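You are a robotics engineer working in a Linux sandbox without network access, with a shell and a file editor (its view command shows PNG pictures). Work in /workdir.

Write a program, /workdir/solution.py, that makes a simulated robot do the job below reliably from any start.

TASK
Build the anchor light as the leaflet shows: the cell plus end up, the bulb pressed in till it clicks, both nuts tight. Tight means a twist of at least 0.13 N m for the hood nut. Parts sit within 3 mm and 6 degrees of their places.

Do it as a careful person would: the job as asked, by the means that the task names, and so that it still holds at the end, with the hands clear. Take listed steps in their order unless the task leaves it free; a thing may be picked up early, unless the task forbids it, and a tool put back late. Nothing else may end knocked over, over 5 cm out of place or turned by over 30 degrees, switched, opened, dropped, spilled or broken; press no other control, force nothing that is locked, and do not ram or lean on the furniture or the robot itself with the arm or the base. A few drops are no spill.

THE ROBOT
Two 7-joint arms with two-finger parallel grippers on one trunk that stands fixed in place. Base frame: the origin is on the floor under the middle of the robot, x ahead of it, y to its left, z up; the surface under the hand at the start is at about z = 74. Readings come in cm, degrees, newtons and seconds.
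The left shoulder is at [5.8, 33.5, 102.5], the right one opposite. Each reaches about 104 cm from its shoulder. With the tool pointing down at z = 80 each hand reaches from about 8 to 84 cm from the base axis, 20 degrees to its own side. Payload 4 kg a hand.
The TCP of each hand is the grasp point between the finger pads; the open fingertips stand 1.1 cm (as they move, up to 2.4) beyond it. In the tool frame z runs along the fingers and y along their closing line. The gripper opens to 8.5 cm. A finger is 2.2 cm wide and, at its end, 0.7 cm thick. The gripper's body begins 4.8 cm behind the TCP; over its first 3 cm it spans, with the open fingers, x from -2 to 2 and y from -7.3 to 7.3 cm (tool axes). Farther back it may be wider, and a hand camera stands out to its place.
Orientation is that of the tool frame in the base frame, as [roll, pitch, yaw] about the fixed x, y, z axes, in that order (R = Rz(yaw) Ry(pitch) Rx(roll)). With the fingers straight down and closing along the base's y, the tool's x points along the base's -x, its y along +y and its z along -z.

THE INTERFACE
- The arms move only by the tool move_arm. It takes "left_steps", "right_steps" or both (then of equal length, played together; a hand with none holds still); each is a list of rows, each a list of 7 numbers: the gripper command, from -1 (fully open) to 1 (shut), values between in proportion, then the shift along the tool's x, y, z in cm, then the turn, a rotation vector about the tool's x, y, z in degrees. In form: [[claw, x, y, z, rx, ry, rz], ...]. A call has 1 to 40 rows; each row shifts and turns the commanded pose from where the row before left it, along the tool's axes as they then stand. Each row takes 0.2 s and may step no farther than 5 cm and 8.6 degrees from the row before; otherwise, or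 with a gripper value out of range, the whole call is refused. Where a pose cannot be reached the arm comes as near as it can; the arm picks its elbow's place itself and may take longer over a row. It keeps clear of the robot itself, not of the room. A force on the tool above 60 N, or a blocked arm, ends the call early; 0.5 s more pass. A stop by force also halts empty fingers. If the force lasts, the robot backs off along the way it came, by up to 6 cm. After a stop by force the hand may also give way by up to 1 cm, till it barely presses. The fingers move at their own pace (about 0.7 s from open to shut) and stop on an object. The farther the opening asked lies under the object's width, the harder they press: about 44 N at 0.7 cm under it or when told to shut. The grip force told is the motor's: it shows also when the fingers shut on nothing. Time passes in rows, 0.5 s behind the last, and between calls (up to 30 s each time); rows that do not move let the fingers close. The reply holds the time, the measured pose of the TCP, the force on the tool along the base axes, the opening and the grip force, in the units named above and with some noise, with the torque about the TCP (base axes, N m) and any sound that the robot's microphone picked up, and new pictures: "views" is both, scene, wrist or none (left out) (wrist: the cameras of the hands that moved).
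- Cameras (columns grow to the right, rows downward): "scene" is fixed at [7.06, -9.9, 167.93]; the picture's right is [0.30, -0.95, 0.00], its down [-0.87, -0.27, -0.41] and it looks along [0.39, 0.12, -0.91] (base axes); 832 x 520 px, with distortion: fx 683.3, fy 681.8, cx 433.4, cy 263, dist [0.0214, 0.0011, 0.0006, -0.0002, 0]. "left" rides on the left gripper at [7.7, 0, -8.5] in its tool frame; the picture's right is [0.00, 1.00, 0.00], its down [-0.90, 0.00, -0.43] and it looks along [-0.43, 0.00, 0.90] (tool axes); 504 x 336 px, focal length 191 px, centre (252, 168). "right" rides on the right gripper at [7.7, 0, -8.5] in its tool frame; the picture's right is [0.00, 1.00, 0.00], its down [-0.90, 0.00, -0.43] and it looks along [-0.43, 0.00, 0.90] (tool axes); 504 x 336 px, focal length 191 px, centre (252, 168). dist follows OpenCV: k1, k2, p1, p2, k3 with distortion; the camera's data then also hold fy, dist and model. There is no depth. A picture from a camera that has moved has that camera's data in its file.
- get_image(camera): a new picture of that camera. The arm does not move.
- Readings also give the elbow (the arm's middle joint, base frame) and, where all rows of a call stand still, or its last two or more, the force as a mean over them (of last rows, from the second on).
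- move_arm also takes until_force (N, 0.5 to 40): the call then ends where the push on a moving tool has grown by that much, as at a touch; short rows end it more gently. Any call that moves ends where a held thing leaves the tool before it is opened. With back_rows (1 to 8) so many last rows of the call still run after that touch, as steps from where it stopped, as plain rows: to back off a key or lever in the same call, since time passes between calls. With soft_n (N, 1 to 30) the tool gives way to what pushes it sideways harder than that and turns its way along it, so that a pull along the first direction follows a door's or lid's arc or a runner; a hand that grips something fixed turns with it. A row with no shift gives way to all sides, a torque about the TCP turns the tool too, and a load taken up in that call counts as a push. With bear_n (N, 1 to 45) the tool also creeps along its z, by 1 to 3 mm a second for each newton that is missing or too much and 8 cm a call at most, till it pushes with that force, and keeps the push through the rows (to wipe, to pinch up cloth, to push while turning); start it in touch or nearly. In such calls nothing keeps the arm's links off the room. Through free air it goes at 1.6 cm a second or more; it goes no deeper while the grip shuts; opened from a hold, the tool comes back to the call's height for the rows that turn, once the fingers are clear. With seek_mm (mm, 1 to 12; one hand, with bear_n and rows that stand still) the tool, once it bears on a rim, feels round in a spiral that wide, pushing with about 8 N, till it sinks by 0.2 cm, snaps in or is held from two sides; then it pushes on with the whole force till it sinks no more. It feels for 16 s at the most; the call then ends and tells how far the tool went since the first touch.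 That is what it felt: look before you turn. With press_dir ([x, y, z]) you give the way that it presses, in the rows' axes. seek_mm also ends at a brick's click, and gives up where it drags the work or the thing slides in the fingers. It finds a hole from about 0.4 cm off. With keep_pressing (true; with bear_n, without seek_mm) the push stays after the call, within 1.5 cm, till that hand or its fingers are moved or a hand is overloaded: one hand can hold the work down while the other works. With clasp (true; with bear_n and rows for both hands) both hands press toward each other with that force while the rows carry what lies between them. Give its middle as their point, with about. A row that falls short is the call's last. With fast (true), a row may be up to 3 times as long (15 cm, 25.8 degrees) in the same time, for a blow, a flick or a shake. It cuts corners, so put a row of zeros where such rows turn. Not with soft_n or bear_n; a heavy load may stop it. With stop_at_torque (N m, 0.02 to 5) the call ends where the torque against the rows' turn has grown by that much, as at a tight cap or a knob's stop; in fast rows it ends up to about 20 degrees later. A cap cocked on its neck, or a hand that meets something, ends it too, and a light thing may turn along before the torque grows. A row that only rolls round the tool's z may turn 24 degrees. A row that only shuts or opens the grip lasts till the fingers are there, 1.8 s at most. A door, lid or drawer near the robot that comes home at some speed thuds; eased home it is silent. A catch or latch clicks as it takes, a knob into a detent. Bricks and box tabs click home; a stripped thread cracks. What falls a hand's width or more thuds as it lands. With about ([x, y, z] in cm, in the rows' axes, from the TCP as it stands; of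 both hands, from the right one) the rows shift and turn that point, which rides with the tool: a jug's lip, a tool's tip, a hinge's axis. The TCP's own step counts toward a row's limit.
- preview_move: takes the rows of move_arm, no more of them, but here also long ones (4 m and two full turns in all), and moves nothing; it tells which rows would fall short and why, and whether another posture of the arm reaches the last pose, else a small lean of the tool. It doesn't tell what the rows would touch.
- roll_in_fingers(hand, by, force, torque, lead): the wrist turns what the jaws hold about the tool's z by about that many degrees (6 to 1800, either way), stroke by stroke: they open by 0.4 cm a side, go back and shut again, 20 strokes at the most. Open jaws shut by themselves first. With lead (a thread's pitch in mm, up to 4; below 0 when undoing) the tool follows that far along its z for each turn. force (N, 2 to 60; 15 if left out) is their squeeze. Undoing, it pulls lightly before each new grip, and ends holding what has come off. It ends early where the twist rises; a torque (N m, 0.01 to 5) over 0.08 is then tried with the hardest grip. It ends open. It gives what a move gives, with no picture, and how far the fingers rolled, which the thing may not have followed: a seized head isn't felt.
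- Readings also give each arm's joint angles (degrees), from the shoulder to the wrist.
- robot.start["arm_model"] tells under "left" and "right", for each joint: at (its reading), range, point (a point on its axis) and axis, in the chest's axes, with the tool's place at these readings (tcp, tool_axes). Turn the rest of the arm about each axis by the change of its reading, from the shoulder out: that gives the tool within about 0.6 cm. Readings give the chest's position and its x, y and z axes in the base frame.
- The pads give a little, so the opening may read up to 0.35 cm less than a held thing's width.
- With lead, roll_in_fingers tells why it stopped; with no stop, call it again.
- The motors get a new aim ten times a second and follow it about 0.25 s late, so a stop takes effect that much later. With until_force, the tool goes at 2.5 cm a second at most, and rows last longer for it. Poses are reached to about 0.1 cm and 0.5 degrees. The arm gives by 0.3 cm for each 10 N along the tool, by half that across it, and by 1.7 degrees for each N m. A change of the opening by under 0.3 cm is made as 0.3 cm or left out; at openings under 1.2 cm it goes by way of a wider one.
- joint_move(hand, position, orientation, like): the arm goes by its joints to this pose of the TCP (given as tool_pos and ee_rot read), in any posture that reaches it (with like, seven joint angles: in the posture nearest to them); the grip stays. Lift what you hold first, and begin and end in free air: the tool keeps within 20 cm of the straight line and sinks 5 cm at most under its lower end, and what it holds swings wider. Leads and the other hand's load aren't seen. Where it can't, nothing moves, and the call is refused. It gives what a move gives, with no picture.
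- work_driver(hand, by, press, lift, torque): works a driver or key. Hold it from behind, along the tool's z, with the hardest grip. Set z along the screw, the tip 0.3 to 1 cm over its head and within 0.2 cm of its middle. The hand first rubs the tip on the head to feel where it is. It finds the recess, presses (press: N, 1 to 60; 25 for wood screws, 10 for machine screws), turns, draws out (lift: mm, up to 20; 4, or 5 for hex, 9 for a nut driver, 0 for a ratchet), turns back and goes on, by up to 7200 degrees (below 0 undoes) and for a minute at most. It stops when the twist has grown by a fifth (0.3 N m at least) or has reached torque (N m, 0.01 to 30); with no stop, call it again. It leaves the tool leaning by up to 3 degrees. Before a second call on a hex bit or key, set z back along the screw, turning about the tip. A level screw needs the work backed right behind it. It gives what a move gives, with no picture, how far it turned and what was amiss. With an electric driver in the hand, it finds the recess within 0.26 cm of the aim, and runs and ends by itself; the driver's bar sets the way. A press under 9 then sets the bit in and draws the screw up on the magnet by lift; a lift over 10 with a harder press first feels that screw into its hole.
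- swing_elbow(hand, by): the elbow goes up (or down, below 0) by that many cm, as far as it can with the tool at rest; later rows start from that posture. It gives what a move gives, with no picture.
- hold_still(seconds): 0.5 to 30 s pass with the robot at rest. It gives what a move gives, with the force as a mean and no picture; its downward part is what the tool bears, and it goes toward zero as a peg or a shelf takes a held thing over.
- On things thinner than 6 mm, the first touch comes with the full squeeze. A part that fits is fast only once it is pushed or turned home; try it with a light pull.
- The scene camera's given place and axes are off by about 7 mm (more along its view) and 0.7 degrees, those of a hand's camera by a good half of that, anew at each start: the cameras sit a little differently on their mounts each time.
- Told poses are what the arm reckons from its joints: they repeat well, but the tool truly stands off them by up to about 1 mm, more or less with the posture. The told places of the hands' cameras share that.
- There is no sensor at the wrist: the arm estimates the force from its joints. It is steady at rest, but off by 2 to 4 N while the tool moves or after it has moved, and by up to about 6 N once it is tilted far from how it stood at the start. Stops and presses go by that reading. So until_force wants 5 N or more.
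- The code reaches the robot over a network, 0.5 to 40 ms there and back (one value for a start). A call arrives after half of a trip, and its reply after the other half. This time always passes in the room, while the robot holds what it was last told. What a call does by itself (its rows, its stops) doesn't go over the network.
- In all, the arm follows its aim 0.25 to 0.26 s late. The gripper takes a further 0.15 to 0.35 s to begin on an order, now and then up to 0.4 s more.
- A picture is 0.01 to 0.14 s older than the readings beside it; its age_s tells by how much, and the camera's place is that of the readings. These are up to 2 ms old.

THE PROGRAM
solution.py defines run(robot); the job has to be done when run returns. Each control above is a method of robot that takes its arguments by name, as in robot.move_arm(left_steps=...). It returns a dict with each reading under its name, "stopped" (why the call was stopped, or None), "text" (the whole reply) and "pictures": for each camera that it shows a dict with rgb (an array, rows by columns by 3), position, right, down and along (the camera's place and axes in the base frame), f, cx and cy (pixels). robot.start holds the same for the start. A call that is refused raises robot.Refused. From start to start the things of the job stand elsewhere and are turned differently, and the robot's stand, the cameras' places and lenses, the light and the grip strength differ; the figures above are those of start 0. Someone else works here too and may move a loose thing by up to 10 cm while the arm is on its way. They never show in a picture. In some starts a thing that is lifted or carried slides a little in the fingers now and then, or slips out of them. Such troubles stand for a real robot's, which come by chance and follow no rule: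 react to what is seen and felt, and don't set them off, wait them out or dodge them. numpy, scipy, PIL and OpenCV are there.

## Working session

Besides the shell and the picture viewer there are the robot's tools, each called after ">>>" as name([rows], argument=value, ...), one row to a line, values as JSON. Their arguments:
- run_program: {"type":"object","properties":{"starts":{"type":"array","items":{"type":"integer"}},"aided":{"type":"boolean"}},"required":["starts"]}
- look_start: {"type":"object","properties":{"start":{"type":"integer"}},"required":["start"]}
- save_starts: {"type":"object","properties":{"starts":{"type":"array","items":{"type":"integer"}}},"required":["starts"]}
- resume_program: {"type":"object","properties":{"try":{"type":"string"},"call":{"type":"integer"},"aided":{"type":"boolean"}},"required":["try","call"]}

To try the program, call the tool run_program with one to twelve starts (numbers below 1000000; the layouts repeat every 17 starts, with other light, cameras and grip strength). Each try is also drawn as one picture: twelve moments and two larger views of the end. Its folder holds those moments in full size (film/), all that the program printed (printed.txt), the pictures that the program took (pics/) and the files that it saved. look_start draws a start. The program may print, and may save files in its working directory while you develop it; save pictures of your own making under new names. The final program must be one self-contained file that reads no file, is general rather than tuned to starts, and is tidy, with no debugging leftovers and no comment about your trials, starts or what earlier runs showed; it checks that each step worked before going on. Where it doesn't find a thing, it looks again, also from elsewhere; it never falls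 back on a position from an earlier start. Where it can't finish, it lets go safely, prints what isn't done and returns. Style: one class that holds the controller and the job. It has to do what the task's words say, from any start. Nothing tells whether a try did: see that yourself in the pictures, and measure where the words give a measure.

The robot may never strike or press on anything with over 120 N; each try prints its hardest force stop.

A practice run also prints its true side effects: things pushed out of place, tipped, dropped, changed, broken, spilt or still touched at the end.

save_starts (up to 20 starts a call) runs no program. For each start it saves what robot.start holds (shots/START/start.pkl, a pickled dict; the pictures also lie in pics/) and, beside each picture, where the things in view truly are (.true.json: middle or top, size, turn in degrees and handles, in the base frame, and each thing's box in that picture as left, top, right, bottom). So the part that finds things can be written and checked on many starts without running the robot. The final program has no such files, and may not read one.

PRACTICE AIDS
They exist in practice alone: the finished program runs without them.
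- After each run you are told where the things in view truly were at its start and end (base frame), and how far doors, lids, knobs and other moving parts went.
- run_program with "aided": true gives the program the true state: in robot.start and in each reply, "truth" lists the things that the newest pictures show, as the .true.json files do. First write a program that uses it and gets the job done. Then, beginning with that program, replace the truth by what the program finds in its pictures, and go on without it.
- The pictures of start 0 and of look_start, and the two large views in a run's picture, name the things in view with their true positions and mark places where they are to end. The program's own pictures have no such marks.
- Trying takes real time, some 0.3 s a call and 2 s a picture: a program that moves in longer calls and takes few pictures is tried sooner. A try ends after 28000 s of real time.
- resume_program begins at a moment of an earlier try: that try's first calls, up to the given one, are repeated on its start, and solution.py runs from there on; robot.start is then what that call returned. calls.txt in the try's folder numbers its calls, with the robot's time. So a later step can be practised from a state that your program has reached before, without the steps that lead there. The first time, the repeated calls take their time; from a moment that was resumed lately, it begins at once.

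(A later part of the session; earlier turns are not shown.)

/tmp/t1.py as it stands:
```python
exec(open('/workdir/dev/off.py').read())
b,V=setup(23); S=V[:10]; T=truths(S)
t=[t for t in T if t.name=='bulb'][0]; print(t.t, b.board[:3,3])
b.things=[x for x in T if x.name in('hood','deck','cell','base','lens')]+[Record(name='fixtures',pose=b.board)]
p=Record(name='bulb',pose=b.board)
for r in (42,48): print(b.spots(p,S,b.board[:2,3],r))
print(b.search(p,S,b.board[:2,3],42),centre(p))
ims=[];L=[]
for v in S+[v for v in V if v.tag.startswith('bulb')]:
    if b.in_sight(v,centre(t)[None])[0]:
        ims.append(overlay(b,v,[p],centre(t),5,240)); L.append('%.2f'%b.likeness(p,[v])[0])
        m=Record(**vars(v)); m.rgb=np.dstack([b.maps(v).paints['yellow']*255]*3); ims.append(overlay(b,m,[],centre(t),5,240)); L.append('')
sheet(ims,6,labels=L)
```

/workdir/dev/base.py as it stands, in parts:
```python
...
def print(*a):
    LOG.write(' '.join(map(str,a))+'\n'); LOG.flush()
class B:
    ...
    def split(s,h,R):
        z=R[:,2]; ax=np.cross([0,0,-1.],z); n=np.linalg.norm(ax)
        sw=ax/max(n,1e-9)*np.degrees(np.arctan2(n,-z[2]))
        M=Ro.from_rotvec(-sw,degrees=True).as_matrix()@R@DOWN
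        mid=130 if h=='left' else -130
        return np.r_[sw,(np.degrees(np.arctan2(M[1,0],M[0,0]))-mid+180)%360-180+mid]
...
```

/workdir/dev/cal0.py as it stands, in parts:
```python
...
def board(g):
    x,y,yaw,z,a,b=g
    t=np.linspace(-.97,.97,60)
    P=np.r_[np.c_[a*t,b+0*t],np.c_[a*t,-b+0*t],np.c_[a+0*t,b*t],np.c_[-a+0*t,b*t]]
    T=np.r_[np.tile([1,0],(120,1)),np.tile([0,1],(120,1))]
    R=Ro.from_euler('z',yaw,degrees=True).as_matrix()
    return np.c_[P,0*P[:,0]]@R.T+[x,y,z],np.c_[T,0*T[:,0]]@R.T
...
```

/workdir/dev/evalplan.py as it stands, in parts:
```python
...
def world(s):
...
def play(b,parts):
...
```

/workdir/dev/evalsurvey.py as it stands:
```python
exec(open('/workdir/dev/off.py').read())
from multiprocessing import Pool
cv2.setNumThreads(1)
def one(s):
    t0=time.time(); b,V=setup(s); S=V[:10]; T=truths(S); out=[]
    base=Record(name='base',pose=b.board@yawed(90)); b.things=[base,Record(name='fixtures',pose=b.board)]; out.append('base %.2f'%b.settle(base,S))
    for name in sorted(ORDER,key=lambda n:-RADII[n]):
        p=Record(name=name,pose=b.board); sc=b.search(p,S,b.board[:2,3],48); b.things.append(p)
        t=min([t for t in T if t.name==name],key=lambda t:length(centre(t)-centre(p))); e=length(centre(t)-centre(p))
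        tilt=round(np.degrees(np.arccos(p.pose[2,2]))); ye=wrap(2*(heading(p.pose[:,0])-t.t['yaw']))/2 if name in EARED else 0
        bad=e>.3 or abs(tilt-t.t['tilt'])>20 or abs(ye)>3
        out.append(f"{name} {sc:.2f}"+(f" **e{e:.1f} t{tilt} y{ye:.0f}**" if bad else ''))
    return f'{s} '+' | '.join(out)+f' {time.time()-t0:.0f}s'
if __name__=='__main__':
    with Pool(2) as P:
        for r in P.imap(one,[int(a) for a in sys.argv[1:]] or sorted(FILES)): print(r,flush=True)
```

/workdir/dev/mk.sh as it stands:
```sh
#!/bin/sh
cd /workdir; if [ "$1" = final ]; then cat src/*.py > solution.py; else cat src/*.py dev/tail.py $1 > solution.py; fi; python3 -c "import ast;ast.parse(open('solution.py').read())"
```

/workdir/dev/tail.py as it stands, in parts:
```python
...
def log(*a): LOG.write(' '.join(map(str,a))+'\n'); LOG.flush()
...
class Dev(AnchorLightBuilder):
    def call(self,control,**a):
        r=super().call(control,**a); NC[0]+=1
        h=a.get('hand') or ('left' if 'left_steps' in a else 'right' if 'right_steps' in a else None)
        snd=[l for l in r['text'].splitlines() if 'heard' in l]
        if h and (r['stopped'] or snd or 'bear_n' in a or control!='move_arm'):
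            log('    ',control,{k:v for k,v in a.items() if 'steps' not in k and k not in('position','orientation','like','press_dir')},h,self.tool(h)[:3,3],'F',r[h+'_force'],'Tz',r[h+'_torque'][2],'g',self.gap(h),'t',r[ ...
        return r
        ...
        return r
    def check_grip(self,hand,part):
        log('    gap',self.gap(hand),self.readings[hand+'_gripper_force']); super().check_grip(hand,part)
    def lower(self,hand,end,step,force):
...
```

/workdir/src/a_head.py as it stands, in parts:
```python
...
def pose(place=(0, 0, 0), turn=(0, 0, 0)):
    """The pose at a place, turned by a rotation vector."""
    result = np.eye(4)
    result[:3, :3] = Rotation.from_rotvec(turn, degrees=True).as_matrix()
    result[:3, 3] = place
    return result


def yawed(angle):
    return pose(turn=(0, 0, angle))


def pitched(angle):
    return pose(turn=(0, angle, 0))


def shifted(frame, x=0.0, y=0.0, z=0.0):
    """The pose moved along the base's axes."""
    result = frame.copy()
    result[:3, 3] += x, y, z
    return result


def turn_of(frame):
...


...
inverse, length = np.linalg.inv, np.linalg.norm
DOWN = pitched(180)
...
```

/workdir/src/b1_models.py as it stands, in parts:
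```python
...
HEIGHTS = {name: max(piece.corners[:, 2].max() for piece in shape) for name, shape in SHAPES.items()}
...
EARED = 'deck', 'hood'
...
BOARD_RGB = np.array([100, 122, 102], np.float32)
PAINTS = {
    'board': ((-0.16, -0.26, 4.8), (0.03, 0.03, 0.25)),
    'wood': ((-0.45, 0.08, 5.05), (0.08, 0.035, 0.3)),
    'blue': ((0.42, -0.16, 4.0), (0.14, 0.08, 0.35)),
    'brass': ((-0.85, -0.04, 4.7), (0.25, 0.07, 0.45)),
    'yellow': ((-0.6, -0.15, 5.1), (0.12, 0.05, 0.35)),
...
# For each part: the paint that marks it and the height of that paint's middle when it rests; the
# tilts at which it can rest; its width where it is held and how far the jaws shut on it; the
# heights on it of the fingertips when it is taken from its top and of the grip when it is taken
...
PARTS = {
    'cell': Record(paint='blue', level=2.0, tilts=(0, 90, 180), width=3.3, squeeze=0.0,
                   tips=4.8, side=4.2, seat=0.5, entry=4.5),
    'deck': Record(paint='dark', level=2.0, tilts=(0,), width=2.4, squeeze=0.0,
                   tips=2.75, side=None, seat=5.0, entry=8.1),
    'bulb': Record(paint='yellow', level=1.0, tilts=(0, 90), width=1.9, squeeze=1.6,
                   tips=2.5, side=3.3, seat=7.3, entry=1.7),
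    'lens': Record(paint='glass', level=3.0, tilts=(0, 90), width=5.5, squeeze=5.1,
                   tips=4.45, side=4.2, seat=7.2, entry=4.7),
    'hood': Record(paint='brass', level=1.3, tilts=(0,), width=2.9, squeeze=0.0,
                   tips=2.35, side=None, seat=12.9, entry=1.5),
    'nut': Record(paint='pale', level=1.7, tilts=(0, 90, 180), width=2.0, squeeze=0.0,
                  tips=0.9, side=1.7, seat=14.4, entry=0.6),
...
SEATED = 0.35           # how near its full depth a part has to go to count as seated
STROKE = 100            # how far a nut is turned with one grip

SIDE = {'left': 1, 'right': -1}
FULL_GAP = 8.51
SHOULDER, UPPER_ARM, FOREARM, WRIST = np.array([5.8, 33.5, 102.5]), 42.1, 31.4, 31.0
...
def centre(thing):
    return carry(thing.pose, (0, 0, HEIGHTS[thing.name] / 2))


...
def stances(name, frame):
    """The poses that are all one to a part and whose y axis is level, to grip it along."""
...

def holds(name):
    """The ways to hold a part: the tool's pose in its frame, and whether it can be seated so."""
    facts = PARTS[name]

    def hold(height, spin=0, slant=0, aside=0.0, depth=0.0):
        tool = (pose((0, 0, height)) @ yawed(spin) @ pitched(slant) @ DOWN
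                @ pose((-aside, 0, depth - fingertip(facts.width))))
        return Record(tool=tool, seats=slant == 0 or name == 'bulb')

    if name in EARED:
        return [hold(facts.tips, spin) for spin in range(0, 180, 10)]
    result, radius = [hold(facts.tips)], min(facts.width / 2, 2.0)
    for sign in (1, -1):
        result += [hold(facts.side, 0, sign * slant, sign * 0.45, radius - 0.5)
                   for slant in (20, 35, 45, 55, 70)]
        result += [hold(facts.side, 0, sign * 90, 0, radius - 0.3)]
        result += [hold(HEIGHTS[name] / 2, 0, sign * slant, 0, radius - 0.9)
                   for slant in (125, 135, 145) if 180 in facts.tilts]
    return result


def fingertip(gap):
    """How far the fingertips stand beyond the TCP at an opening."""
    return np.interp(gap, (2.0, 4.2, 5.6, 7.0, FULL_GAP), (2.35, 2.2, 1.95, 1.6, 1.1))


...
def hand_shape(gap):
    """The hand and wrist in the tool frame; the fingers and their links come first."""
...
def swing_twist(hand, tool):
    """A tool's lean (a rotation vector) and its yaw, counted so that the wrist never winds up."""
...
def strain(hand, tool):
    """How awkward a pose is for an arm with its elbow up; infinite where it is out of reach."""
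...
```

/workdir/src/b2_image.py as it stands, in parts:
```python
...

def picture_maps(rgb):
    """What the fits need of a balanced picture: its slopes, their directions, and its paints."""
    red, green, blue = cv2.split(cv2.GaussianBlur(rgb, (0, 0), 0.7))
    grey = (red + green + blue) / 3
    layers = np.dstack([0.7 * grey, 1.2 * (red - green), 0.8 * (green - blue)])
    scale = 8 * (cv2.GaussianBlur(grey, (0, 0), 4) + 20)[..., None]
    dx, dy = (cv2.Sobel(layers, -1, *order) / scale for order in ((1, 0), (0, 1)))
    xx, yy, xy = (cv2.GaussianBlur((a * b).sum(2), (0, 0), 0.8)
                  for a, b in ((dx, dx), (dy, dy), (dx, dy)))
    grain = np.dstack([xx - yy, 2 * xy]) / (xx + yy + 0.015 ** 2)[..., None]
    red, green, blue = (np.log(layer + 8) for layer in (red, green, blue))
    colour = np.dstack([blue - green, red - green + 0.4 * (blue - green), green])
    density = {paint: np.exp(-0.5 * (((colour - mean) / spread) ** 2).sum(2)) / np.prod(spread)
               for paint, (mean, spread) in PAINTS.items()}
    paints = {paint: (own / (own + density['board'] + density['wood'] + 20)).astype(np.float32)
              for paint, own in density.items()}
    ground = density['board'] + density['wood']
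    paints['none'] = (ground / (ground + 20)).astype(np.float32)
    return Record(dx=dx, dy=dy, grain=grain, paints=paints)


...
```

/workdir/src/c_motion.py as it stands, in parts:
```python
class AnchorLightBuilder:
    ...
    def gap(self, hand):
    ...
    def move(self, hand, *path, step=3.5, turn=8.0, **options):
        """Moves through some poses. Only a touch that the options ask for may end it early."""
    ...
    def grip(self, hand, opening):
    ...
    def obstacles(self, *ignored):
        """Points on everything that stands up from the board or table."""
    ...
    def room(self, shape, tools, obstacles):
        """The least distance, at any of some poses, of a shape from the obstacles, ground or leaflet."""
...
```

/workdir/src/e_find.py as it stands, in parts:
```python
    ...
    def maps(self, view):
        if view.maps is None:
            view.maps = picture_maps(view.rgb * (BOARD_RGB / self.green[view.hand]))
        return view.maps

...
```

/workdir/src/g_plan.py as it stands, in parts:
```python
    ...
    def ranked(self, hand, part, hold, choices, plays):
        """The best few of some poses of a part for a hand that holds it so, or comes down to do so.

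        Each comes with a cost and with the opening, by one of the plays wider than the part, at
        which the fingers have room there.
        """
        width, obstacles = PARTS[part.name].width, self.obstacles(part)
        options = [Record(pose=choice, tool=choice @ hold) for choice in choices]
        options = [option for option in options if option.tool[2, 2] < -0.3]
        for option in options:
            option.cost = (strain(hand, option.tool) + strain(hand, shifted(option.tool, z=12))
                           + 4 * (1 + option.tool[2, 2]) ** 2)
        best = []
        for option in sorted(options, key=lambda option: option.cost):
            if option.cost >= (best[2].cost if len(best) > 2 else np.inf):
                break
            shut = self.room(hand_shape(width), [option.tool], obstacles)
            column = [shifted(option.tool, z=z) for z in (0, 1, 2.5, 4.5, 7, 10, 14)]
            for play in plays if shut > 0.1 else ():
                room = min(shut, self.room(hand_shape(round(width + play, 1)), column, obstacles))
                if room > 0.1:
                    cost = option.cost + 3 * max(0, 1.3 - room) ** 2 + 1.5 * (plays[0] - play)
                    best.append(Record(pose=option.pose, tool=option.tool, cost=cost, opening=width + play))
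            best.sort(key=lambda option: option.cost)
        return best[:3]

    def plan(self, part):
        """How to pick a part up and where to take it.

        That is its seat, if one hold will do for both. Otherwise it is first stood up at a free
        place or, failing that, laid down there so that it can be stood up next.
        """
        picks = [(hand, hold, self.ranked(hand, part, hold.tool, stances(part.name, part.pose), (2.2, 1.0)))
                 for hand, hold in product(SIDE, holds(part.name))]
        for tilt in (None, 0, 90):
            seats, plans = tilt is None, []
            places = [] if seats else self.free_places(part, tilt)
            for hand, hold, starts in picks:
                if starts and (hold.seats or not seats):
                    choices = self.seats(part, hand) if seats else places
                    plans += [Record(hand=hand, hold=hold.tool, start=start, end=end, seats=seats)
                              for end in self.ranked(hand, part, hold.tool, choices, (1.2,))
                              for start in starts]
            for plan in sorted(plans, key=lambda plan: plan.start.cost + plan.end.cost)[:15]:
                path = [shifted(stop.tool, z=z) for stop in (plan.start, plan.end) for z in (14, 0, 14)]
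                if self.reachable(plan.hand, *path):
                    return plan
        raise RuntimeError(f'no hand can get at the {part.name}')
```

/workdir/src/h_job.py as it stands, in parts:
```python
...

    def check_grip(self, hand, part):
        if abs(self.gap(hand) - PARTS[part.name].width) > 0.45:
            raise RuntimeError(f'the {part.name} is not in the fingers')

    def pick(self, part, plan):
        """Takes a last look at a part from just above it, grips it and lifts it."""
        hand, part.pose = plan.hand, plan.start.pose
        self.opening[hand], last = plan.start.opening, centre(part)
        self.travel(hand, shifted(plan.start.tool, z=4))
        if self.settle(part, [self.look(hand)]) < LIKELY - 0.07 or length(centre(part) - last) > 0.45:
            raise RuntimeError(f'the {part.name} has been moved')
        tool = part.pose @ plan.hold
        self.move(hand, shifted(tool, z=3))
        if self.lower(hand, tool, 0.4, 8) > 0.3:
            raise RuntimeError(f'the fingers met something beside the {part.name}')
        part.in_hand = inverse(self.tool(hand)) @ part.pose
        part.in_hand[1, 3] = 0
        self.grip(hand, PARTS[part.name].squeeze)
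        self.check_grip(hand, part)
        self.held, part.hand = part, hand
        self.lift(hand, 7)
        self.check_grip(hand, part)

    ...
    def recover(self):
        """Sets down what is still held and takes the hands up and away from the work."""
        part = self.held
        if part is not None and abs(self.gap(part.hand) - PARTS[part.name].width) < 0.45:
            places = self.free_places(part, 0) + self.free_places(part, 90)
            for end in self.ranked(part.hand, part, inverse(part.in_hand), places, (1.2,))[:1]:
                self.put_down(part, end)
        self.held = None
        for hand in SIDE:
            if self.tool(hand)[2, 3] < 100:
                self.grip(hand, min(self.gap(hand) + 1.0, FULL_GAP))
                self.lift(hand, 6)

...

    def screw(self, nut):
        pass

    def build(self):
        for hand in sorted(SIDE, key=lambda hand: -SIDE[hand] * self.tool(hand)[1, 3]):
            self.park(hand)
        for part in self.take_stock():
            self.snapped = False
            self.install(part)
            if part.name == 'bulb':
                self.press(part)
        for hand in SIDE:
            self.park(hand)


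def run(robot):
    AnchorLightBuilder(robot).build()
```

View /tmp/m.png

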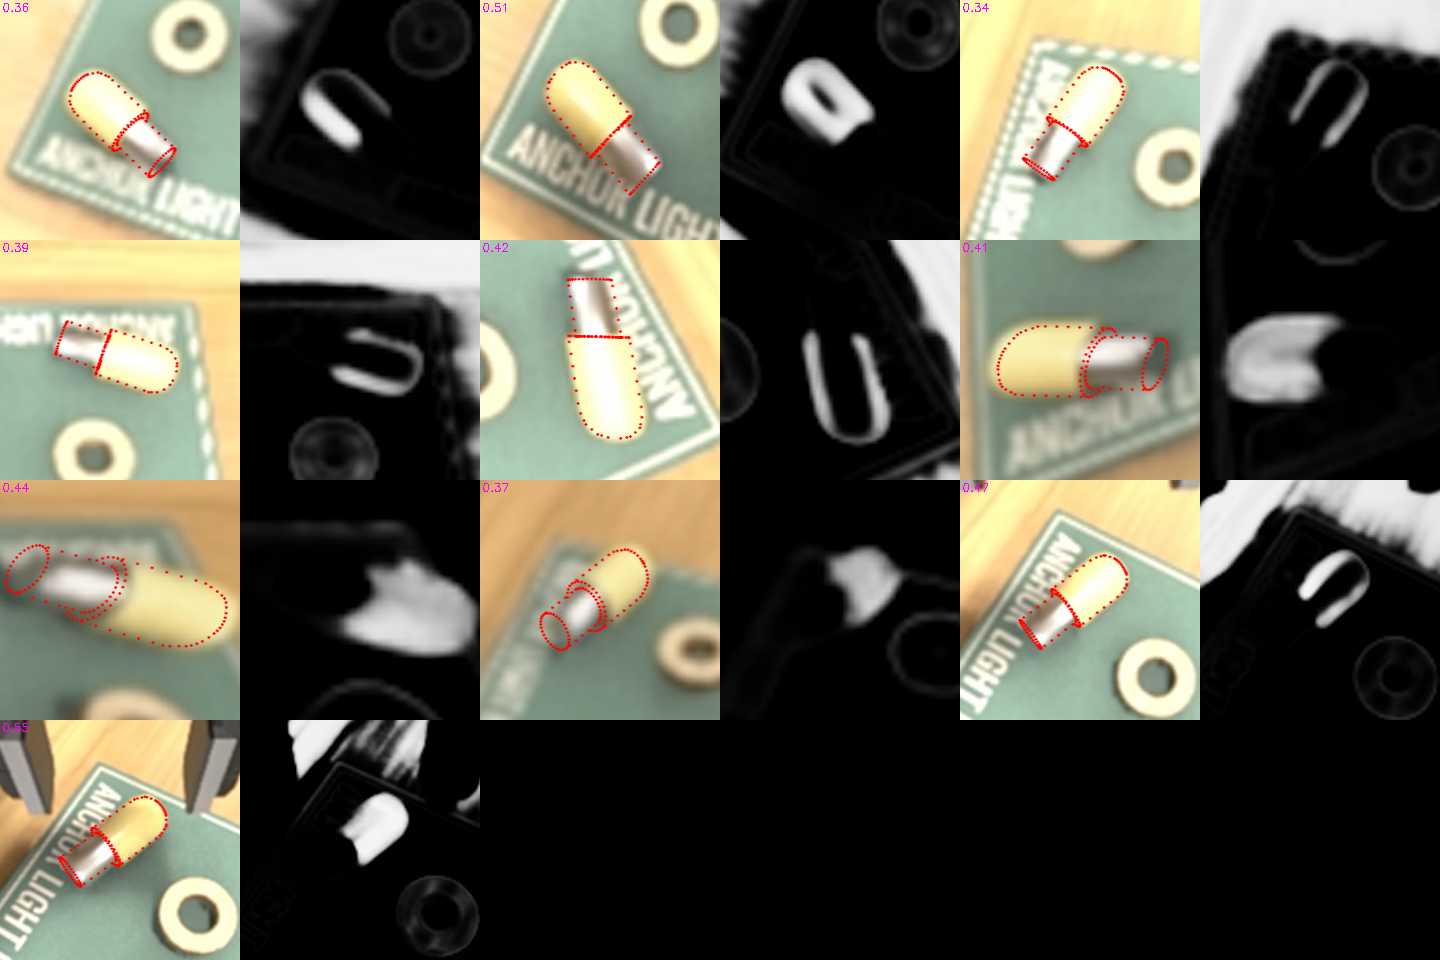

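```bash
cd /workdir; python3 - <<'E'
p='src/b2_image.py'; s=open(p).read()
s=s.replace('''def picture_maps(rgb):
    """What the fits need of a balanced picture: its slopes, their directions, and its paints."""
    red, green, blue = cv2.split(cv2.GaussianBlur(rgb, (0, 0), 0.7))
''','''def picture_maps(rgb, balance):
    """What the fits need of a picture: its slopes, their directions, and its paints."""
    rgb = cv2.GaussianBlur(rgb, (0, 0), 0.7)
    clipped, burnt = rgb[..., 0] > 247, (rgb > (247, 247, 195)).all(2)
    red, green, blue = cv2.split(rgb * balance)
''')
old=s[s.index("    density = {paint"):s.index("    return Record(dx=dx")]
new='''    density = {}
    for paint, (mean, spread) in PAINTS.items():
        errors = (colour - mean) / spread
        errors[clipped, 1] = errors[clipped, 1].clip(0)     # it may be redder than it looks
        density[paint] = np.exp(-0.5 * (errors ** 2).sum(2)) / np.prod(spread)
    density['yellow'][burnt] = density['pale'][burnt] = 100
    ground = density['board'] + density['wood']
    paints = {paint: (own / (own + ground + 20)).astype(np.float32) for paint, own in density.items()}
    paints['none'] = (ground / (ground + 20)).astype(np.float32)
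'''
s=s.replace(old,new)
open(p,'w').write(s)
p='src/e_find.py'; s=open(p).read()
s=s.replace("picture_maps(view.rgb * (BOARD_RGB / self.green[view.hand]))","picture_maps(view.rgb, BOARD_RGB / self.green[view.hand])")
s=s.replace("[:5]]\n","[:8]]\n")
open(p,'w').write(s)
E
export OMP_NUM_THREADS=1 OPENBLAS_NUM_THREADS=1; python3 /tmp/t1.py;  python3 dev/evalsurvey.py; rm /tmp/world*.pkl;  python3 dev/evalplan.py
```

```text
{'name': 'yellow bulb', 'centre': [39.8, 15.2, 75.8], 'size': [1.9, 1.9, 4.7], 'yaw': -109.0, 'tilt': 90, 'foot_top_z': [74.9, 76.8]} [51.6  -4.95 74.9 ]
[[40.   16.25 75.9 ]]
[[40.   16.25 75.9 ]]
0.5043628648752656 [39.72 15.13 75.87]
17 base 0.66 | deck 0.81 | hood 0.68 | lens 0.68 | cell 0.66 | bulb 0.55 | nut 0.78 | nut 0.60 17s
18 base 0.65 | deck 0.85 | hood 0.65 | lens 0.74 | cell 0.70 | bulb 0.58 | nut 0.73 | nut 0.58 17s
19 base 0.64 | deck 0.76 | hood 0.62 | lens 0.71 | cell 0.60 | bulb 0.48 | nut 0.71 | nut 0.69 17s
20 base 0.63 | deck 0.81 | hood 0.66 | lens 0.70 | cell 0.71 | bulb 0.63 | nut 0.59 | nut 0.55 16s
21 base 0.61 | deck 0.84 | hood 0.71 | lens 0.68 | cell 0.68 | bulb 0.47 | nut 0.78 | nut 0.75 17s
22 base 0.62 | deck 0.66 | hood 0.71 | lens 0.74 | cell 0.66 | bulb 0.45 | nut 0.72 | nut 0.68 17s
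23 base 0.64 | deck 0.73 | hood 0.66 | lens 0.75 | cell 0.73 | bulb 0.50 | nut 0.72 | nut 0.67 16s
24 base 0.61 | deck 0.79 | hood 0.71 | lens 0.75 | cell 0.63 | bulb 0.59 | nut 0.78 | nut 0.60 17s
25 base 0.62 | deck 0.83 | hood 0.71 | lens 0.78 | cell 0.67 | bulb 0.58 | nut 0.62 | nut 0.61 17s
26 base 0.63 | deck 0.76 | hood 0.67 | lens 0.73 | cell 0.71 | bulb 0.49 | nut 0.62 | nut 0.59 17s
27 base 0.65 | deck 0.75 | hood 0.64 | lens 0.69 | cell 0.77 | bulb 0.59 | nut 0.56 | nut 0.53 17s
28 base 0.61 | deck 0.82 | hood 0.71 | lens 0.76 | cell 0.57 | bulb 0.63 | nut 0.80 | nut 0.66 18s
29 base 0.62 | deck 0.83 | hood 0.72 | lens 0.70 | cell 0.77 | bulb 0.62 | nut 0.63 | nut 0.63 18s
30 base 0.62 | deck 0.84 | hood 0.72 | lens 0.75 | cell 0.67 | bulb 0.57 | nut 0.57 | nut 0.54 17s
31 base 0.66 | deck 0.81 | hood 0.70 | lens 0.77 | cell 0.78 | bulb 0.57 | nut 0.73 | nut 0.46 **e0.5 t0 y0** 16s
32 base 0.64 | deck 0.72 | hood 0.68 | lens 0.80 | cell 0.70 | bulb 0.57 | nut 0.79 | nut 0.55 17s
33 base 0.62 | deck 0.81 | hood 0.68 | lens 0.76 | cell 0.67 | bulb 0.59 | nut 0.73 | nut 0.59 16s
17 cell r 0/-118/0.3>0/-130/3.1 | deck l 0/179/0.8>0/90/0.8 | bulb l 45/227/2.8>45/90/5.0 | lens r 0/-141/0.2>0/-130/0.3 | hood r 0/-124/0.9>0/-130/0.5 | nut l 0/89/1.1>0/140/5.0 | nut r 0/-133/1.9>0/-40/5.5 12s
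18 cell r 0/-119/0.0>0/-130/3.7 | deck l 0/183/0.1>0/70/1.0 | bulb l 20/133/8.8n>20/90/1.0 + l 35/90/2.7>55/20/5.1 | lens r 1/-129/0.4>0/-130/1.0 | hood r 0/-111/0.5>0/-180/1.5 | nut l 0/134/1.3>0/140/5.1 | nut r 0/-40/4.8>0/-40/6.2 11s
19 cell r 45/-0/3.5>45/-90/1.7 + l 0/130/0.6>0/130/4.1 | deck r 0/-125/1.2>0/-120/0.1 | bulb l 45/262/6.0>45/90/4.9 | lens r 0/-149/0.2>0/-130/0.2 | hood r 0/-158/0.6>0/-120/0.3 | nut r 0/-164/0.1>0/-40/5.4 | nut r 0/-128/4.2>0/-40/5.5 10s
20 cell r 0/-120/0.4>0/-120/3.1 | deck l 0/80/0.2>0/120/0.2 | bulb r 35/-59/4.1>55/-10/6.3 | lens r 0/-131/0.6>0/-130/0.3 | hood r 0/-146/0.1>0/-80/0.5 | nut l 0/121/2.7>0/140/4.4 | nut r 0/-18/3.8>0/-40/5.2 11s
21 cell l 0/113/0.1>0/130/3.3 | deck l 0/163/0.1>0/90/0.5 | bulb l 45/101/4.4>45/10/5.0 | lens l 0/131/1.0>0/130/0.5 | hood r 0/-114/0.1>0/-130/0.8 | nut r 0/-140/0.1>0/-40/5.6 | nut r 0/-140/0.1>0/-40/6.1 11s
22 cell l 0/120/0.7>0/130/3.1 | deck r 13/-111/1.2>0/-120/0.8 | bulb l 35/110/4.5>55/10/6.7 | lens l 0/120/0.1>0/130/0.3 | hood r 0/-117/0.2>0/-130/1.3 | nut l 0/169/0.3>0/140/4.4 | nut r 20/-207/2.4>20/-30/0.9 + r 0/-130/0.1>0/-40/5.8 13s
23 cell l 0/133/0.3>0/130/4.1 | deck l 0/132/1.8>0/120/1.3 | bulb l 45/248/6.0n>45/90/4.6 | lens r 0/-151/0.0>0/-130/0.7 | hood r 0/-105/0.1>0/-130/1.0 | nut r 0/-106/0.3>0/-40/6.0 | nut r 20/-212/2.4>20/-110/1.0 + r 0/-140/0.2>0/-40/6.4 12s
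24 cell r 0/-111/0.0>0/-120/3.3 | deck l 0/134/0.0>0/120/0.1 | bulb **NOPLAN** | lens l 0/112/0.1>0/130/0.1 | hood r 0/-103/0.1>0/-140/0.8 | nut l 0/123/0.4>0/140/4.2 | nut l 0/92/1.2>0/140/4.5 10s
25 cell l 0/124/0.3>0/130/3.3 | deck l 0/175/0.1>0/80/0.5 | bulb r 20/-126/5.4>70/-30/7.6 | lens r 0/-125/0.0>0/-130/0.5 | hood r 0/-161/0.3>0/-100/0.8 | nut r 0/-131/1.0>0/-40/5.6 | nut r 0/-141/0.6>0/-40/6.1 12s
26 cell l 0/133/0.3>0/130/3.4 | deck l 0/148/0.9>0/70/0.8 | bulb l 35/115/5.4>55/20/5.2 | lens l 0/129/0.9>0/130/0.7 | hood l 0/90/1.7>0/140/1.0 | nut r 0/-138/0.2>0/-40/6.5 | nut l 0/35/5.9>0/140/4.8 9s
27 cell r 0/-133/0.3>0/-130/3.1 | deck r 0/-105/0.2>0/-120/0.3 | bulb l 45/254/3.8>45/90/5.0 | lens r 0/-139/0.3>0/-130/0.3 | hood r 0/-117/0.6>0/-180/0.6 | nut l 0/16/4.8>0/140/5.0 | nut r 0/-143/1.0>0/-40/5.5 11s
28 cell r 35/-179/2.7>55/-210/1.2 + l 0/120/0.0>0/130/3.1 | deck l 0/171/0.1>0/100/0.1 | bulb r 35/-100/4.8>55/-10/6.1 | lens l 0/120/1.1>0/130/0.0 | hood l 0/153/1.4>0/110/0.1 | nut l 0/121/0.2>0/140/4.2 | nut l 0/120/0.8>0/140/4.3 11s
29 cell l 0/134/0.8>0/130/3.0 | deck l 0/87/0.1>0/120/0.1 | bulb r 35/-43/6.7>55/-10/6.1 | lens r 0/-130/0.2>0/-120/0.5 | hood l 0/126/0.4>0/120/0.2 | nut l 0/143/0.8>0/140/4.2 | nut l 0/98/1.3>0/140/4.5 12s
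30 cell l 1/144/0.5>0/130/3.1 | deck l 0/111/0.1>0/120/0.3 | bulb r 35/-144/2.8>55/-10/6.0 | lens r 1/-131/0.5>0/-130/0.9 | hood r 0/-161/0.1>0/-100/1.2 | nut l 0/10/6.4>0/140/4.4 | nut l 0/129/1.6>0/140/4.9 11s
31 cell r 0/-123/0.1>0/-130/3.1 | deck r 0/-151/1.6>0/-120/0.1 | bulb l 45/53/4.7>45/90/4.9 | lens r 0/-134/0.9>0/-130/0.2 | hood r 0/-177/0.4>0/-90/0.3 | nut r 0/-133/0.6>0/-40/5.4 | nut r 0/-91/6.0n>0/-40/5.5 9s
32 cell l 0/117/0.2>0/120/3.6 | deck r 0/-118/0.1>0/-120/0.1 | bulb r 20/-134/0.9>70/-20/8.1 | lens r 0/-151/1.1>0/-130/0.0 | hood r 0/-164/0.1>0/-100/0.1 | nut r 0/-181/1.5>0/-40/5.2 | nut r 0/-32/3.2>0/-40/5.2 10s
33 cell l 0/131/0.1>0/130/3.9 | deck l 0/165/0.2>0/110/1.1 | bulb **NOPLAN** | lens r 0/-140/0.1>0/-130/2.4 | hood l 0/90/0.5>0/180/1.7 | nut l 0/121/0.5>0/140/5.4 | nut l 0/139/2.6>0/140/6.2 7s
```

```bash
cd /workdir; cat > /tmp/t2.py <<'E'
exec(open('/workdir/dev/evalplan.py').read().split("if __name__")[0])
for s in (24,33,18):
    b,parts=world(s); print(s,b.board[:3,3],[(p.name,centre(p).round(1).tolist()) for p in parts]); play(b,parts[:2]); p=parts[2]; print(p.pose)
    obs=b.obstacles(p)
    for hand,h in product(SIDE,holds('bulb')):
        for st in stances('bulb',p.pose):
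            T=st@h.tool
            if T[2,2]<-.3: print(hand,'lean %.0f yaw %.0f'%(np.degrees(np.arccos(-T[2,2])),swing_twist(hand,T)[3]),'strain %.1f %.1f'%(strain(hand,T),strain(hand,shifted(T,z=12))),'room %.2f %.2f %.2f'%(b.room(hand_shape(1.9),[T],obs),b.room(hand_shape(4.1),[T],obs),b.room(hand_shape(2.9),[shifted(T,z=z) for z in (0,1,2.5,4.5,7,10,14)],obs))) if hand=='left' or s==24 else 0
E
python3 /tmp/t2.py
```

```text
24 [41.49  5.09 74.9 ] [('cell', [27.9, 6.7, 77.9]), ('deck', [49.1, 20.0, 76.9]), ('bulb', [35.7, 27.2, 75.8]), ('lens', [30.1, -9.3, 78.0]), ('hood', [51.1, -13.2, 76.7]), ('nut', [41.2, -8.8, 75.9]), ('nut', [53.9, -3.5, 76.0])]
[[ 0.    0.45  0.89 33.61]
 [-0.    0.89 -0.45 28.24]
 [-1.   -0.    0.   75.85]
 [ 0.    0.    0.    1.  ]]
left lean 70 yaw 153 strain inf inf room -6.80 -0.28 -6.80
left lean 55 yaw 153 strain 0.6 1.4 room -4.64 -0.24 -4.64
left lean 45 yaw 153 strain 0.2 0.6 room 0.38 -0.22 0.05
left lean 35 yaw 153 strain 0.0 0.1 room 0.36 -0.19 0.03
left lean 20 yaw 153 strain 0.1 0.0 room 0.30 -0.15 -0.03
left lean 0 yaw 153 strain 1.0 0.4 room -0.02 -0.28 -0.32
left lean 70 yaw -27 strain inf inf room -6.80 -0.28 -6.80
left lean 55 yaw -27 strain inf inf room 0.39 -0.24 0.05
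left lean 45 yaw -27 strain inf inf room 0.38 -0.22 0.05
left lean 35 yaw -27 strain inf inf room 0.36 -0.19 0.03
left lean 20 yaw -27 strain inf inf room 0.30 -0.15 -0.03
left lean 0 yaw -27 strain inf inf room -0.02 -0.28 -0.32
right lean 70 yaw -207 strain inf inf room -6.80 -0.28 -6.80
right lean 55 yaw -207 strain inf inf room -4.64 -0.24 -4.64
right lean 45 yaw -207 strain 1.7 2.1 room 0.38 -0.22 0.05
right lean 35 yaw -207 strain 1.5 1.9 room 0.36 -0.19 0.03
right lean 20 yaw -207 strain 1.4 1.7 room 0.30 -0.15 -0.03
right lean 0 yaw -207 strain 1.4 1.7 room -0.02 -0.28 -0.32
right lean 70 yaw -27 strain inf inf room -6.80 -0.28 -6.80
right lean 55 yaw -27 strain inf inf room 0.39 -0.24 0.05
right lean 45 yaw -27 strain 2.5 2.7 room 0.38 -0.22 0.05
right lean 35 yaw -27 strain 2.2 2.4 room 0.36 -0.19 0.03
right lean 20 yaw -27 strain 1.8 2.1 room 0.30 -0.15 -0.03
right lean 0 yaw -27 strain 1.6 1.9 room -0.02 -0.28 -0.32
33 [56.52  4.94 74.9 ] [('cell', [43.1, 18.6, 77.9]), ('deck', [55.1, 22.4, 76.9]), ('bulb', [42.8, 31.3, 74.9]), ('lens', [46.9, -26.8, 77.2]), ('hood', [46.3, 3.8, 76.7]), ('nut', [46.5, -5.7, 75.9]), ('nut', [69.3, 11.6, 75.9])]
[[ 0.    0.66 -0.75 44.6 ]
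 [ 0.   -0.75 -0.66 32.86]
 [-1.   -0.   -0.   74.94]
 [ 0.    0.    0.    1.  ]]
left lean 70 yaw 41 strain 1.0 1.5 room -1.25 -2.03 -1.19
left lean 55 yaw 41 strain 1.3 1.4 room -0.70 -2.00 -0.60
left lean 45 yaw 41 strain 1.4 1.3 room -0.30 -1.91 -2.08
left lean 35 yaw 41 strain 1.3 1.1 room -0.25 -1.75 -1.95
left lean 20 yaw 41 strain 1.1 0.8 room -0.18 -1.41 -1.64
left lean 0 yaw 41 strain 1.1 0.9 room -1.83 -1.40 -1.65
left lean 70 yaw 221 strain inf inf room -1.25 -2.03 -1.19
left lean 55 yaw 221 strain inf inf room -0.70 -2.00 -0.60
left lean 45 yaw 221 strain inf inf room -0.30 -1.91 -2.08
left lean 35 yaw 221 strain inf 2.6 room -0.25 -1.75 -1.95
left lean 20 yaw 221 strain 2.8 1.3 room -0.18 -1.41 -1.64
left lean 0 yaw 221 strain 1.0 0.5 room -1.83 -1.40 -1.65
18 [51.54 -0.02 74.9 ] [('cell', [37.3, -1.0, 77.9]), ('deck', [48.0, 13.0, 76.9]), ('bulb', [47.9, 21.1, 75.9]), ('lens', [38.1, -17.6, 78.1]), ('hood', [43.2, -29.2, 75.8]), ('nut', [61.6, 6.2, 75.9]), ('nut', [65.5, -4.8, 75.9])]
[[-0.   -0.74 -0.68 49.46]
 [ 0.   -0.68  0.74 19.41]
 [-1.   -0.    0.   75.85]
 [ 0.    0.    0.    1.  ]]
left lean 70 yaw -47 strain inf inf room -12.22 -0.36 -0.10
left lean 55 yaw -47 strain inf inf room -1.92 -0.32 -0.09
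left lean 45 yaw -47 strain inf inf room 0.35 -0.30 -0.01
left lean 35 yaw -47 strain inf inf room 0.40 -0.27 0.06
left lean 20 yaw -47 strain inf inf room 0.49 -0.23 0.15
left lean 0 yaw -47 strain inf inf room 0.33 -0.32 0.07
left lean 70 yaw 133 strain 2.4 inf room -0.10 -0.36 -0.10
left lean 55 yaw 133 strain 2.8 inf room 0.30 -0.32 -0.09
left lean 45 yaw 133 strain inf inf room 0.35 -0.30 -0.01
left lean 35 yaw 133 strain inf 2.5 room 0.40 -0.27 0.06
left lean 20 yaw 133 strain 2.5 0.6 room 0.49 -0.23 0.15
left lean 0 yaw 133 strain 0.1 0.0 room 0.33 -0.32 0.07
```

```bash
cd /workdir; python3 - <<'E'
p='src/b1_models.py'; s=open(p).read()
old=s[s.index("def holds(name):"):s.index("def fingertip(gap):")]
new='''def holds(name):
    """The ways to hold a part: the tool's pose in its frame, the width between the pads, and
    whether it can be seated so. A slant of 0 comes from its top, 90 from its side."""
    facts, top = PARTS[name], HEIGHTS[name]

    def hold(height, slant=0, depth=0.0, aside=0.0, roll=0, width=facts.width):
        tool = (pose((0, 0, height)) @ pitched(slant) @ yawed(roll) @ DOWN
                @ pose((-aside, 0, depth - fingertip(width))))
        return Record(tool=tool, width=round(width, 1), seats=slant == 0 or name == 'bulb' and not roll)

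    if name in EARED:
        return [hold(facts.tips, roll=roll) for roll in range(0, 180, 10)]
    result, radius = [hold(facts.tips)], min(facts.width / 2, 1.7)
    for sign in (1, -1):
        result += [hold(facts.side, sign * slant, radius - 0.5, sign * 0.45) for slant in (20, 35, 45, 55, 70)]
        result += [hold(top / 2, sign * slant, radius - 0.9) for slant in (125, 135, 145) if 180 in facts.tilts]
        result += [hold(top * share, sign * 90, radius / 2) for share in (0.26, 0.45, 0.65, 0.9)]
        result += [hold(top / 2, sign * 90, radius / 2, aside, roll, top)
                   for aside, roll in product((-0.6, 0.6), (90, 270)) if radius < 1.2]
    return result


'''
s=s.replace(old,new)
s=s.replace("width=3.3, squeeze=0.0","width=3.3, squeeze=1.5").replace("width=2.4, squeeze=0.0","width=2.4, squeeze=1.5").replace("squeeze=1.6","squeeze=0.3").replace("squeeze=5.1","squeeze=0.4").replace("width=2.9, squeeze=0.0","width=2.9, squeeze=1.5").replace("width=2.0, squeeze=0.0","width=2.0, squeeze=0.75")
s=s.replace("its width where it is held and how far the jaws shut on it; the","its width where it is held and how far under that the jaws aim; the")
open(p,'w').write(s)

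p='src/g_plan.py'; s=open(p).read()
s=s.replace("width, obstacles = PARTS[part.name].width, self.obstacles(part)","width, obstacles = hold.width, self.obstacles(part)")
s=s.replace("tool=choice @ hold)","tool=choice @ hold.tool)")
s=s.replace("self.ranked(hand, part, hold.tool, stances(part.name, part.pose), (2.2, 1.0))","self.ranked(hand, part, hold, stances(part.name, part.pose), (2.2, 1.1, 0.5))")
s=s.replace("hold=hold.tool, start","hold=hold, start").replace("self.ranked(hand, part, hold.tool, choices","self.ranked(hand, part, hold, choices")
open(p,'w').write(s)

p='src/h_job.py'; s=open(p).read()
s=s.replace('''    def check_grip(self, hand, part):
        if abs(self.gap(hand) - PARTS[part.name].width) > 0.45:
''','''    def in_fingers(self, part):
        return abs(self.gap(part.hand) - part.hold.width) < max(0.25, min(0.45, 0.7 * PARTS[part.name].squeeze))

    def check_grip(self, part):
        if not self.in_fingers(part):
''')
s=s.replace("self.check_grip(hand, part)","self.check_grip(part)")
s=s.replace("        hand, part.pose = plan.hand, plan.start.pose\n","        hand = part.hand = plan.hand\n        part.pose, part.hold = plan.start.pose, plan.hold\n")
s=s.replace("tool = part.pose @ plan.hold\n","tool = part.pose @ plan.hold.tool\n")
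s=s.replace("part.in_hand[1, 3] = 0\n","part.in_hand[1, 3] = inverse(plan.hold.tool)[1, 3]\n")
s=s.replace("self.grip(hand, PARTS[part.name].squeeze)","self.grip(hand, plan.hold.width - PARTS[part.name].squeeze)")
s=s.replace("self.held, part.hand = part, hand","self.held = part")
s=s.replace("if part is not None and abs(self.gap(part.hand) - PARTS[part.name].width) < 0.45:","if part is not None and self.in_fingers(part):")
s=s.replace("self.ranked(part.hand, part, inverse(part.in_hand), places","self.ranked(part.hand, part, part.hold, places")
open(p,'w').write(s)
p='dev/tail.py'; s=open(p).read()
s=s.replace("""    def check_grip(self,hand,part):
        log('    gap',self.gap(hand),self.readings[hand+'_gripper_force']); super().check_grip(hand,part)""","""    def check_grip(self,part):
        log('    gap',self.gap(part.hand),self.readings[part.hand+'_gripper_force']); super().check_grip(part)""")
open(p,'w').write(s)
E
export OMP_NUM_THREADS=1 OPENBLAS_NUM_THREADS=1; python3 dev/evalplan.py 18 24 33 22 23 19 28 | cut -c1-330; grep -h "grip 1.6\|grip 5.1" runs/*/log.txt runs/*/printed.txt | cut -c1-150 | head
```

```text
18 cell r 0/-119/0.0>0/-130/3.7 | deck l 0/183/0.1>0/70/1.0 | bulb l 0/223/2.9>0/150/0.1 + l 45/240/4.0>45/90/4.7 | lens r 1/-129/0.4>0/-130/1.0 | hood r 0/-111/0.5>0/-180/1.5 | nut l 0/134/1.3>0/140/5.1 | nut r 0/-40/4.8>0/-40/6.2 16s
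24 cell r 0/-111/0.0>0/-120/3.3 | deck l 0/134/0.0>0/120/0.1 | bulb l 45/153/7.2n>45/90/6.0 | lens l 0/112/0.1>0/130/0.1 | hood r 0/-103/0.1>0/-140/0.8 | nut l 0/123/0.4>0/140/4.2 | nut l 0/92/1.2>0/140/4.5 14s
33 cell l 0/131/0.1>0/130/3.9 | deck l 0/165/0.2>0/110/1.1 | bulb l 0/131/3.0>0/30/2.3 + l 20/120/1.2>70/30/7.1 | lens r 0/-140/0.1>0/-130/2.4 | hood l 0/90/0.5>0/180/1.7 | nut l 0/121/0.5>0/140/5.4 | nut l 0/139/2.6>0/140/6.2 11s
22 cell l 0/120/0.7>0/130/3.1 | deck r 13/-111/1.2>0/-120/0.8 | bulb l 35/110/4.5>55/10/6.7 | lens l 0/120/0.1>0/130/0.3 | hood r 0/-117/0.2>0/-130/1.3 | nut l 0/169/0.3>0/140/4.4 | nut r 20/-207/2.4>20/-30/0.9 + r 0/-130/0.1>0/-40/5.8 16s
23 cell l 0/133/0.3>0/130/4.1 | deck l 0/132/1.8>0/120/1.3 | bulb l 45/248/6.0n>45/90/4.6 | lens r 0/-151/0.0>0/-130/0.7 | hood r 0/-105/0.1>0/-130/1.0 | nut r 0/-106/0.3>0/-40/6.0 | nut r 20/-212/2.4>20/-110/1.0 + r 0/-140/0.2>0/-40/6.4 16s
19 cell r 45/-0/3.5>45/-90/1.7 + l 0/130/0.6>0/130/4.1 | deck r 0/-125/1.2>0/-120/0.1 | bulb l 45/262/6.0>45/90/4.9 | lens r 0/-149/0.2>0/-130/0.2 | hood r 0/-158/0.6>0/-120/0.3 | nut r 0/-164/0.1>0/-40/5.4 | nut r 0/-128/4.2>0/-40/5.5 13s
28 cell r 35/-179/2.7>55/-210/1.2 + l 0/120/0.0>0/130/3.1 | deck l 0/171/0.1>0/100/0.1 | bulb r 35/-100/4.8>55/-10/6.1 | lens l 0/120/1.1>0/130/0.0 | hood l 0/153/1.4>0/110/0.1 | nut l 0/121/0.2>0/140/4.2 | nut l 0/120/0.8>0/140/4.3 13s
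grip 1.6 l p [38.59 23.66 76.31] F [-0.7, 2.0, -0.7] Tz 0.3 g 1.88 16.8 t 82.8 [-40  76 -51  92  13  69 123]
grip 1.6 l p [38.69 23.66 76.39] F [-0.9, 1.0, 0.9] Tz 0.3 g 1.88 17.0 t 72.2 [-35  71 -42  92   4  68 131]
grip 5.1 r p [ 55.18 -22.73  81.34] F [0.3, 0.5, 0.2] Tz -0.1 g 5.4 17.1 t 127.0 [-11  48 -39  92  36  53  79]
grip 5.1 r p [57.74  4.22 81.26] F [1.1, 0.0, 2.5] Tz 0.12 g 5.52 18.4 t 82.5 [32 57 -9 58  8 65 50]
```

```bash
cd /workdir; python3 - <<'E'
p='src/h_job.py'; s=open(p).read()
s=s.replace('''        return abs(self.gap(part.hand) - part.hold.width) < max(0.25, min(0.45, 0.7 * PARTS[part.name].squeeze))
''','''        return (self.readings[part.hand + '_gripper_force'] > 6
                and abs(self.gap(part.hand) - part.hold.width) < 0.45)
''')
s=s.replace('''    def screw(self, nut):
        pass
''','''    def screw(self, nut):
        """Runs a held nut down its rod, stroke by stroke, till it stands the full twist."""
        hand, resisted = nut.hand, False
        for _ in range(45):
            start = self.tool(hand)
            stopped = self.move(hand, start @ yawed(30 if resisted else STROKE), turn=1.5 if resisted else 8,
                                stop_at_torque=TWIST)['stopped']
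            turned = turn_of(inverse(start) @ self.tool(hand))[2]
            nut.pose = shifted(nut.pose, z=-PITCH * turned / 360)
            if stopped and resisted and turned < 12:
                return
            resisted = bool(stopped)
            self.grip(hand, nut.hold.width + 0.7)
            self.move(hand, *[nut.pose @ nut.hold.tool] * 2)
            self.grip(hand, nut.hold.width - PARTS['nut'].squeeze)
            self.check_grip(nut)
        raise RuntimeError('the nut does not get tight')
''')
open(p,'w').write(s)
p='src/b1_models.py'; s=open(p).read()
s=s.replace("STROKE = 100            # how far a nut is turned with one grip\n","STROKE = 100            # how far a nut is turned with one grip\nPITCH = 0.1             # how far it sinks in a turn\nTWIST = 0.2             # N m; a nut is tight from 0.13 on\n")
open(p,'w').write(s)
p='dev/tail.py'; s=open(p).read()
s=s.replace("or 'bear_n' in a or","or 'bear_n' in a or 'stop_at_torque' in a or")
s=s.replace("""        log('    gap',self.gap(part.hand),self.readings[part.hand+'_gripper_force']); super().check_grip(part)""","""        log('    gap',self.gap(part.hand),self.readings[part.hand+'_gripper_force'],'Tz',self.readings[part.hand+'_torque'][2],'yaw %.0f'%swing_twist(part.hand,self.tool(part.hand))[3]); super().check_grip(part)""")
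open(p,'w').write(s)
E
dev/mk.sh
```

```text
(no output)
```

>>> run_program(starts=[17], aided=true)

```text
start 17: the program crashed; ended at 2006 s after 1488 calls; force stops 0; side effects: none; picture: runs/017_start17/film.png
truly, at the start (base frame, cm): blue cell middle [34.6, 10.0, 77.9], turned 121.0 degrees; lamp deck middle [57.6, 7.5, 76.9], turned -1.0 degrees; ribbed lens middle [55.2, -22.7, 78.0], turned 166.0 degrees; lamp hood middle [57.1, -4.0, 76.7], turned 96.0 degrees; yellow bulb middle [36.9, 21.8, 74.9], turned 138.0 degrees; hood nut middle [35.2, -19.8, 75.9], turned -117.0 degrees; hood nut middle [60.2, -15.8, 75.9], turned 149.0 degrees; anchor light base middle [46.5, -5.0, 82.4], turned -90.0 degrees; anchor light kit board middle [46.5, -5.0, 74.8], turned -90.0 degrees; anchor light leaflet middle [76.0, -5.0, 87.3], turned -90.0 degrees
truly, at the end (base frame, cm): lamp deck middle [46.5, -5.0, 81.9], turned -89.0 degrees; ribbed lens middle [55.2, -22.7, 78.0], turned 166.0 degrees; lamp hood middle [57.1, -4.0, 76.7], turned 96.0 degrees; yellow bulb middle [46.5, -5.0, 84.6], turned 46.0 degrees; hood nut middle [35.2, -19.8, 75.9], turned -117.0 degrees; hood nut middle [60.2, -15.8, 75.9], turned 149.0 degrees; anchor light base middle [46.5, -5.0, 82.4], turned -90.0 degrees; anchor light kit board middle [46.5, -5.0, 74.8], turned -90.0 degrees; anchor light leaflet middle [76.0, -5.0, 87.3], turned -90.0 degrees
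Trying again: the bulb is not seen in its place.
Trying again: the bulb is not to be found.
Trying again: the bulb is not to be found.
Trying again: the bulb is not to be found.
Trying again: the bulb has been moved.
Trying again: the bulb has been moved.
Trying again: the bulb is not to be found.
Trying again: the bulb is not to be found.
Trying again: the bulb is not to be found.
Trying again: the bulb is not to be found.
Traceback (most recent call last):
  File "solution.py", line 1184, in run
    try: b.build()
         ~~~~~~~^^
  File "solution.py", line 1122, in build
    self.install(part)
    ~~~~~~~~~~~~^^^^^^
  File "solution.py", line 1082, in install
    raise RuntimeError(f'the {part.name} could not be put in place')
RuntimeError: the bulb could not be put in place
```

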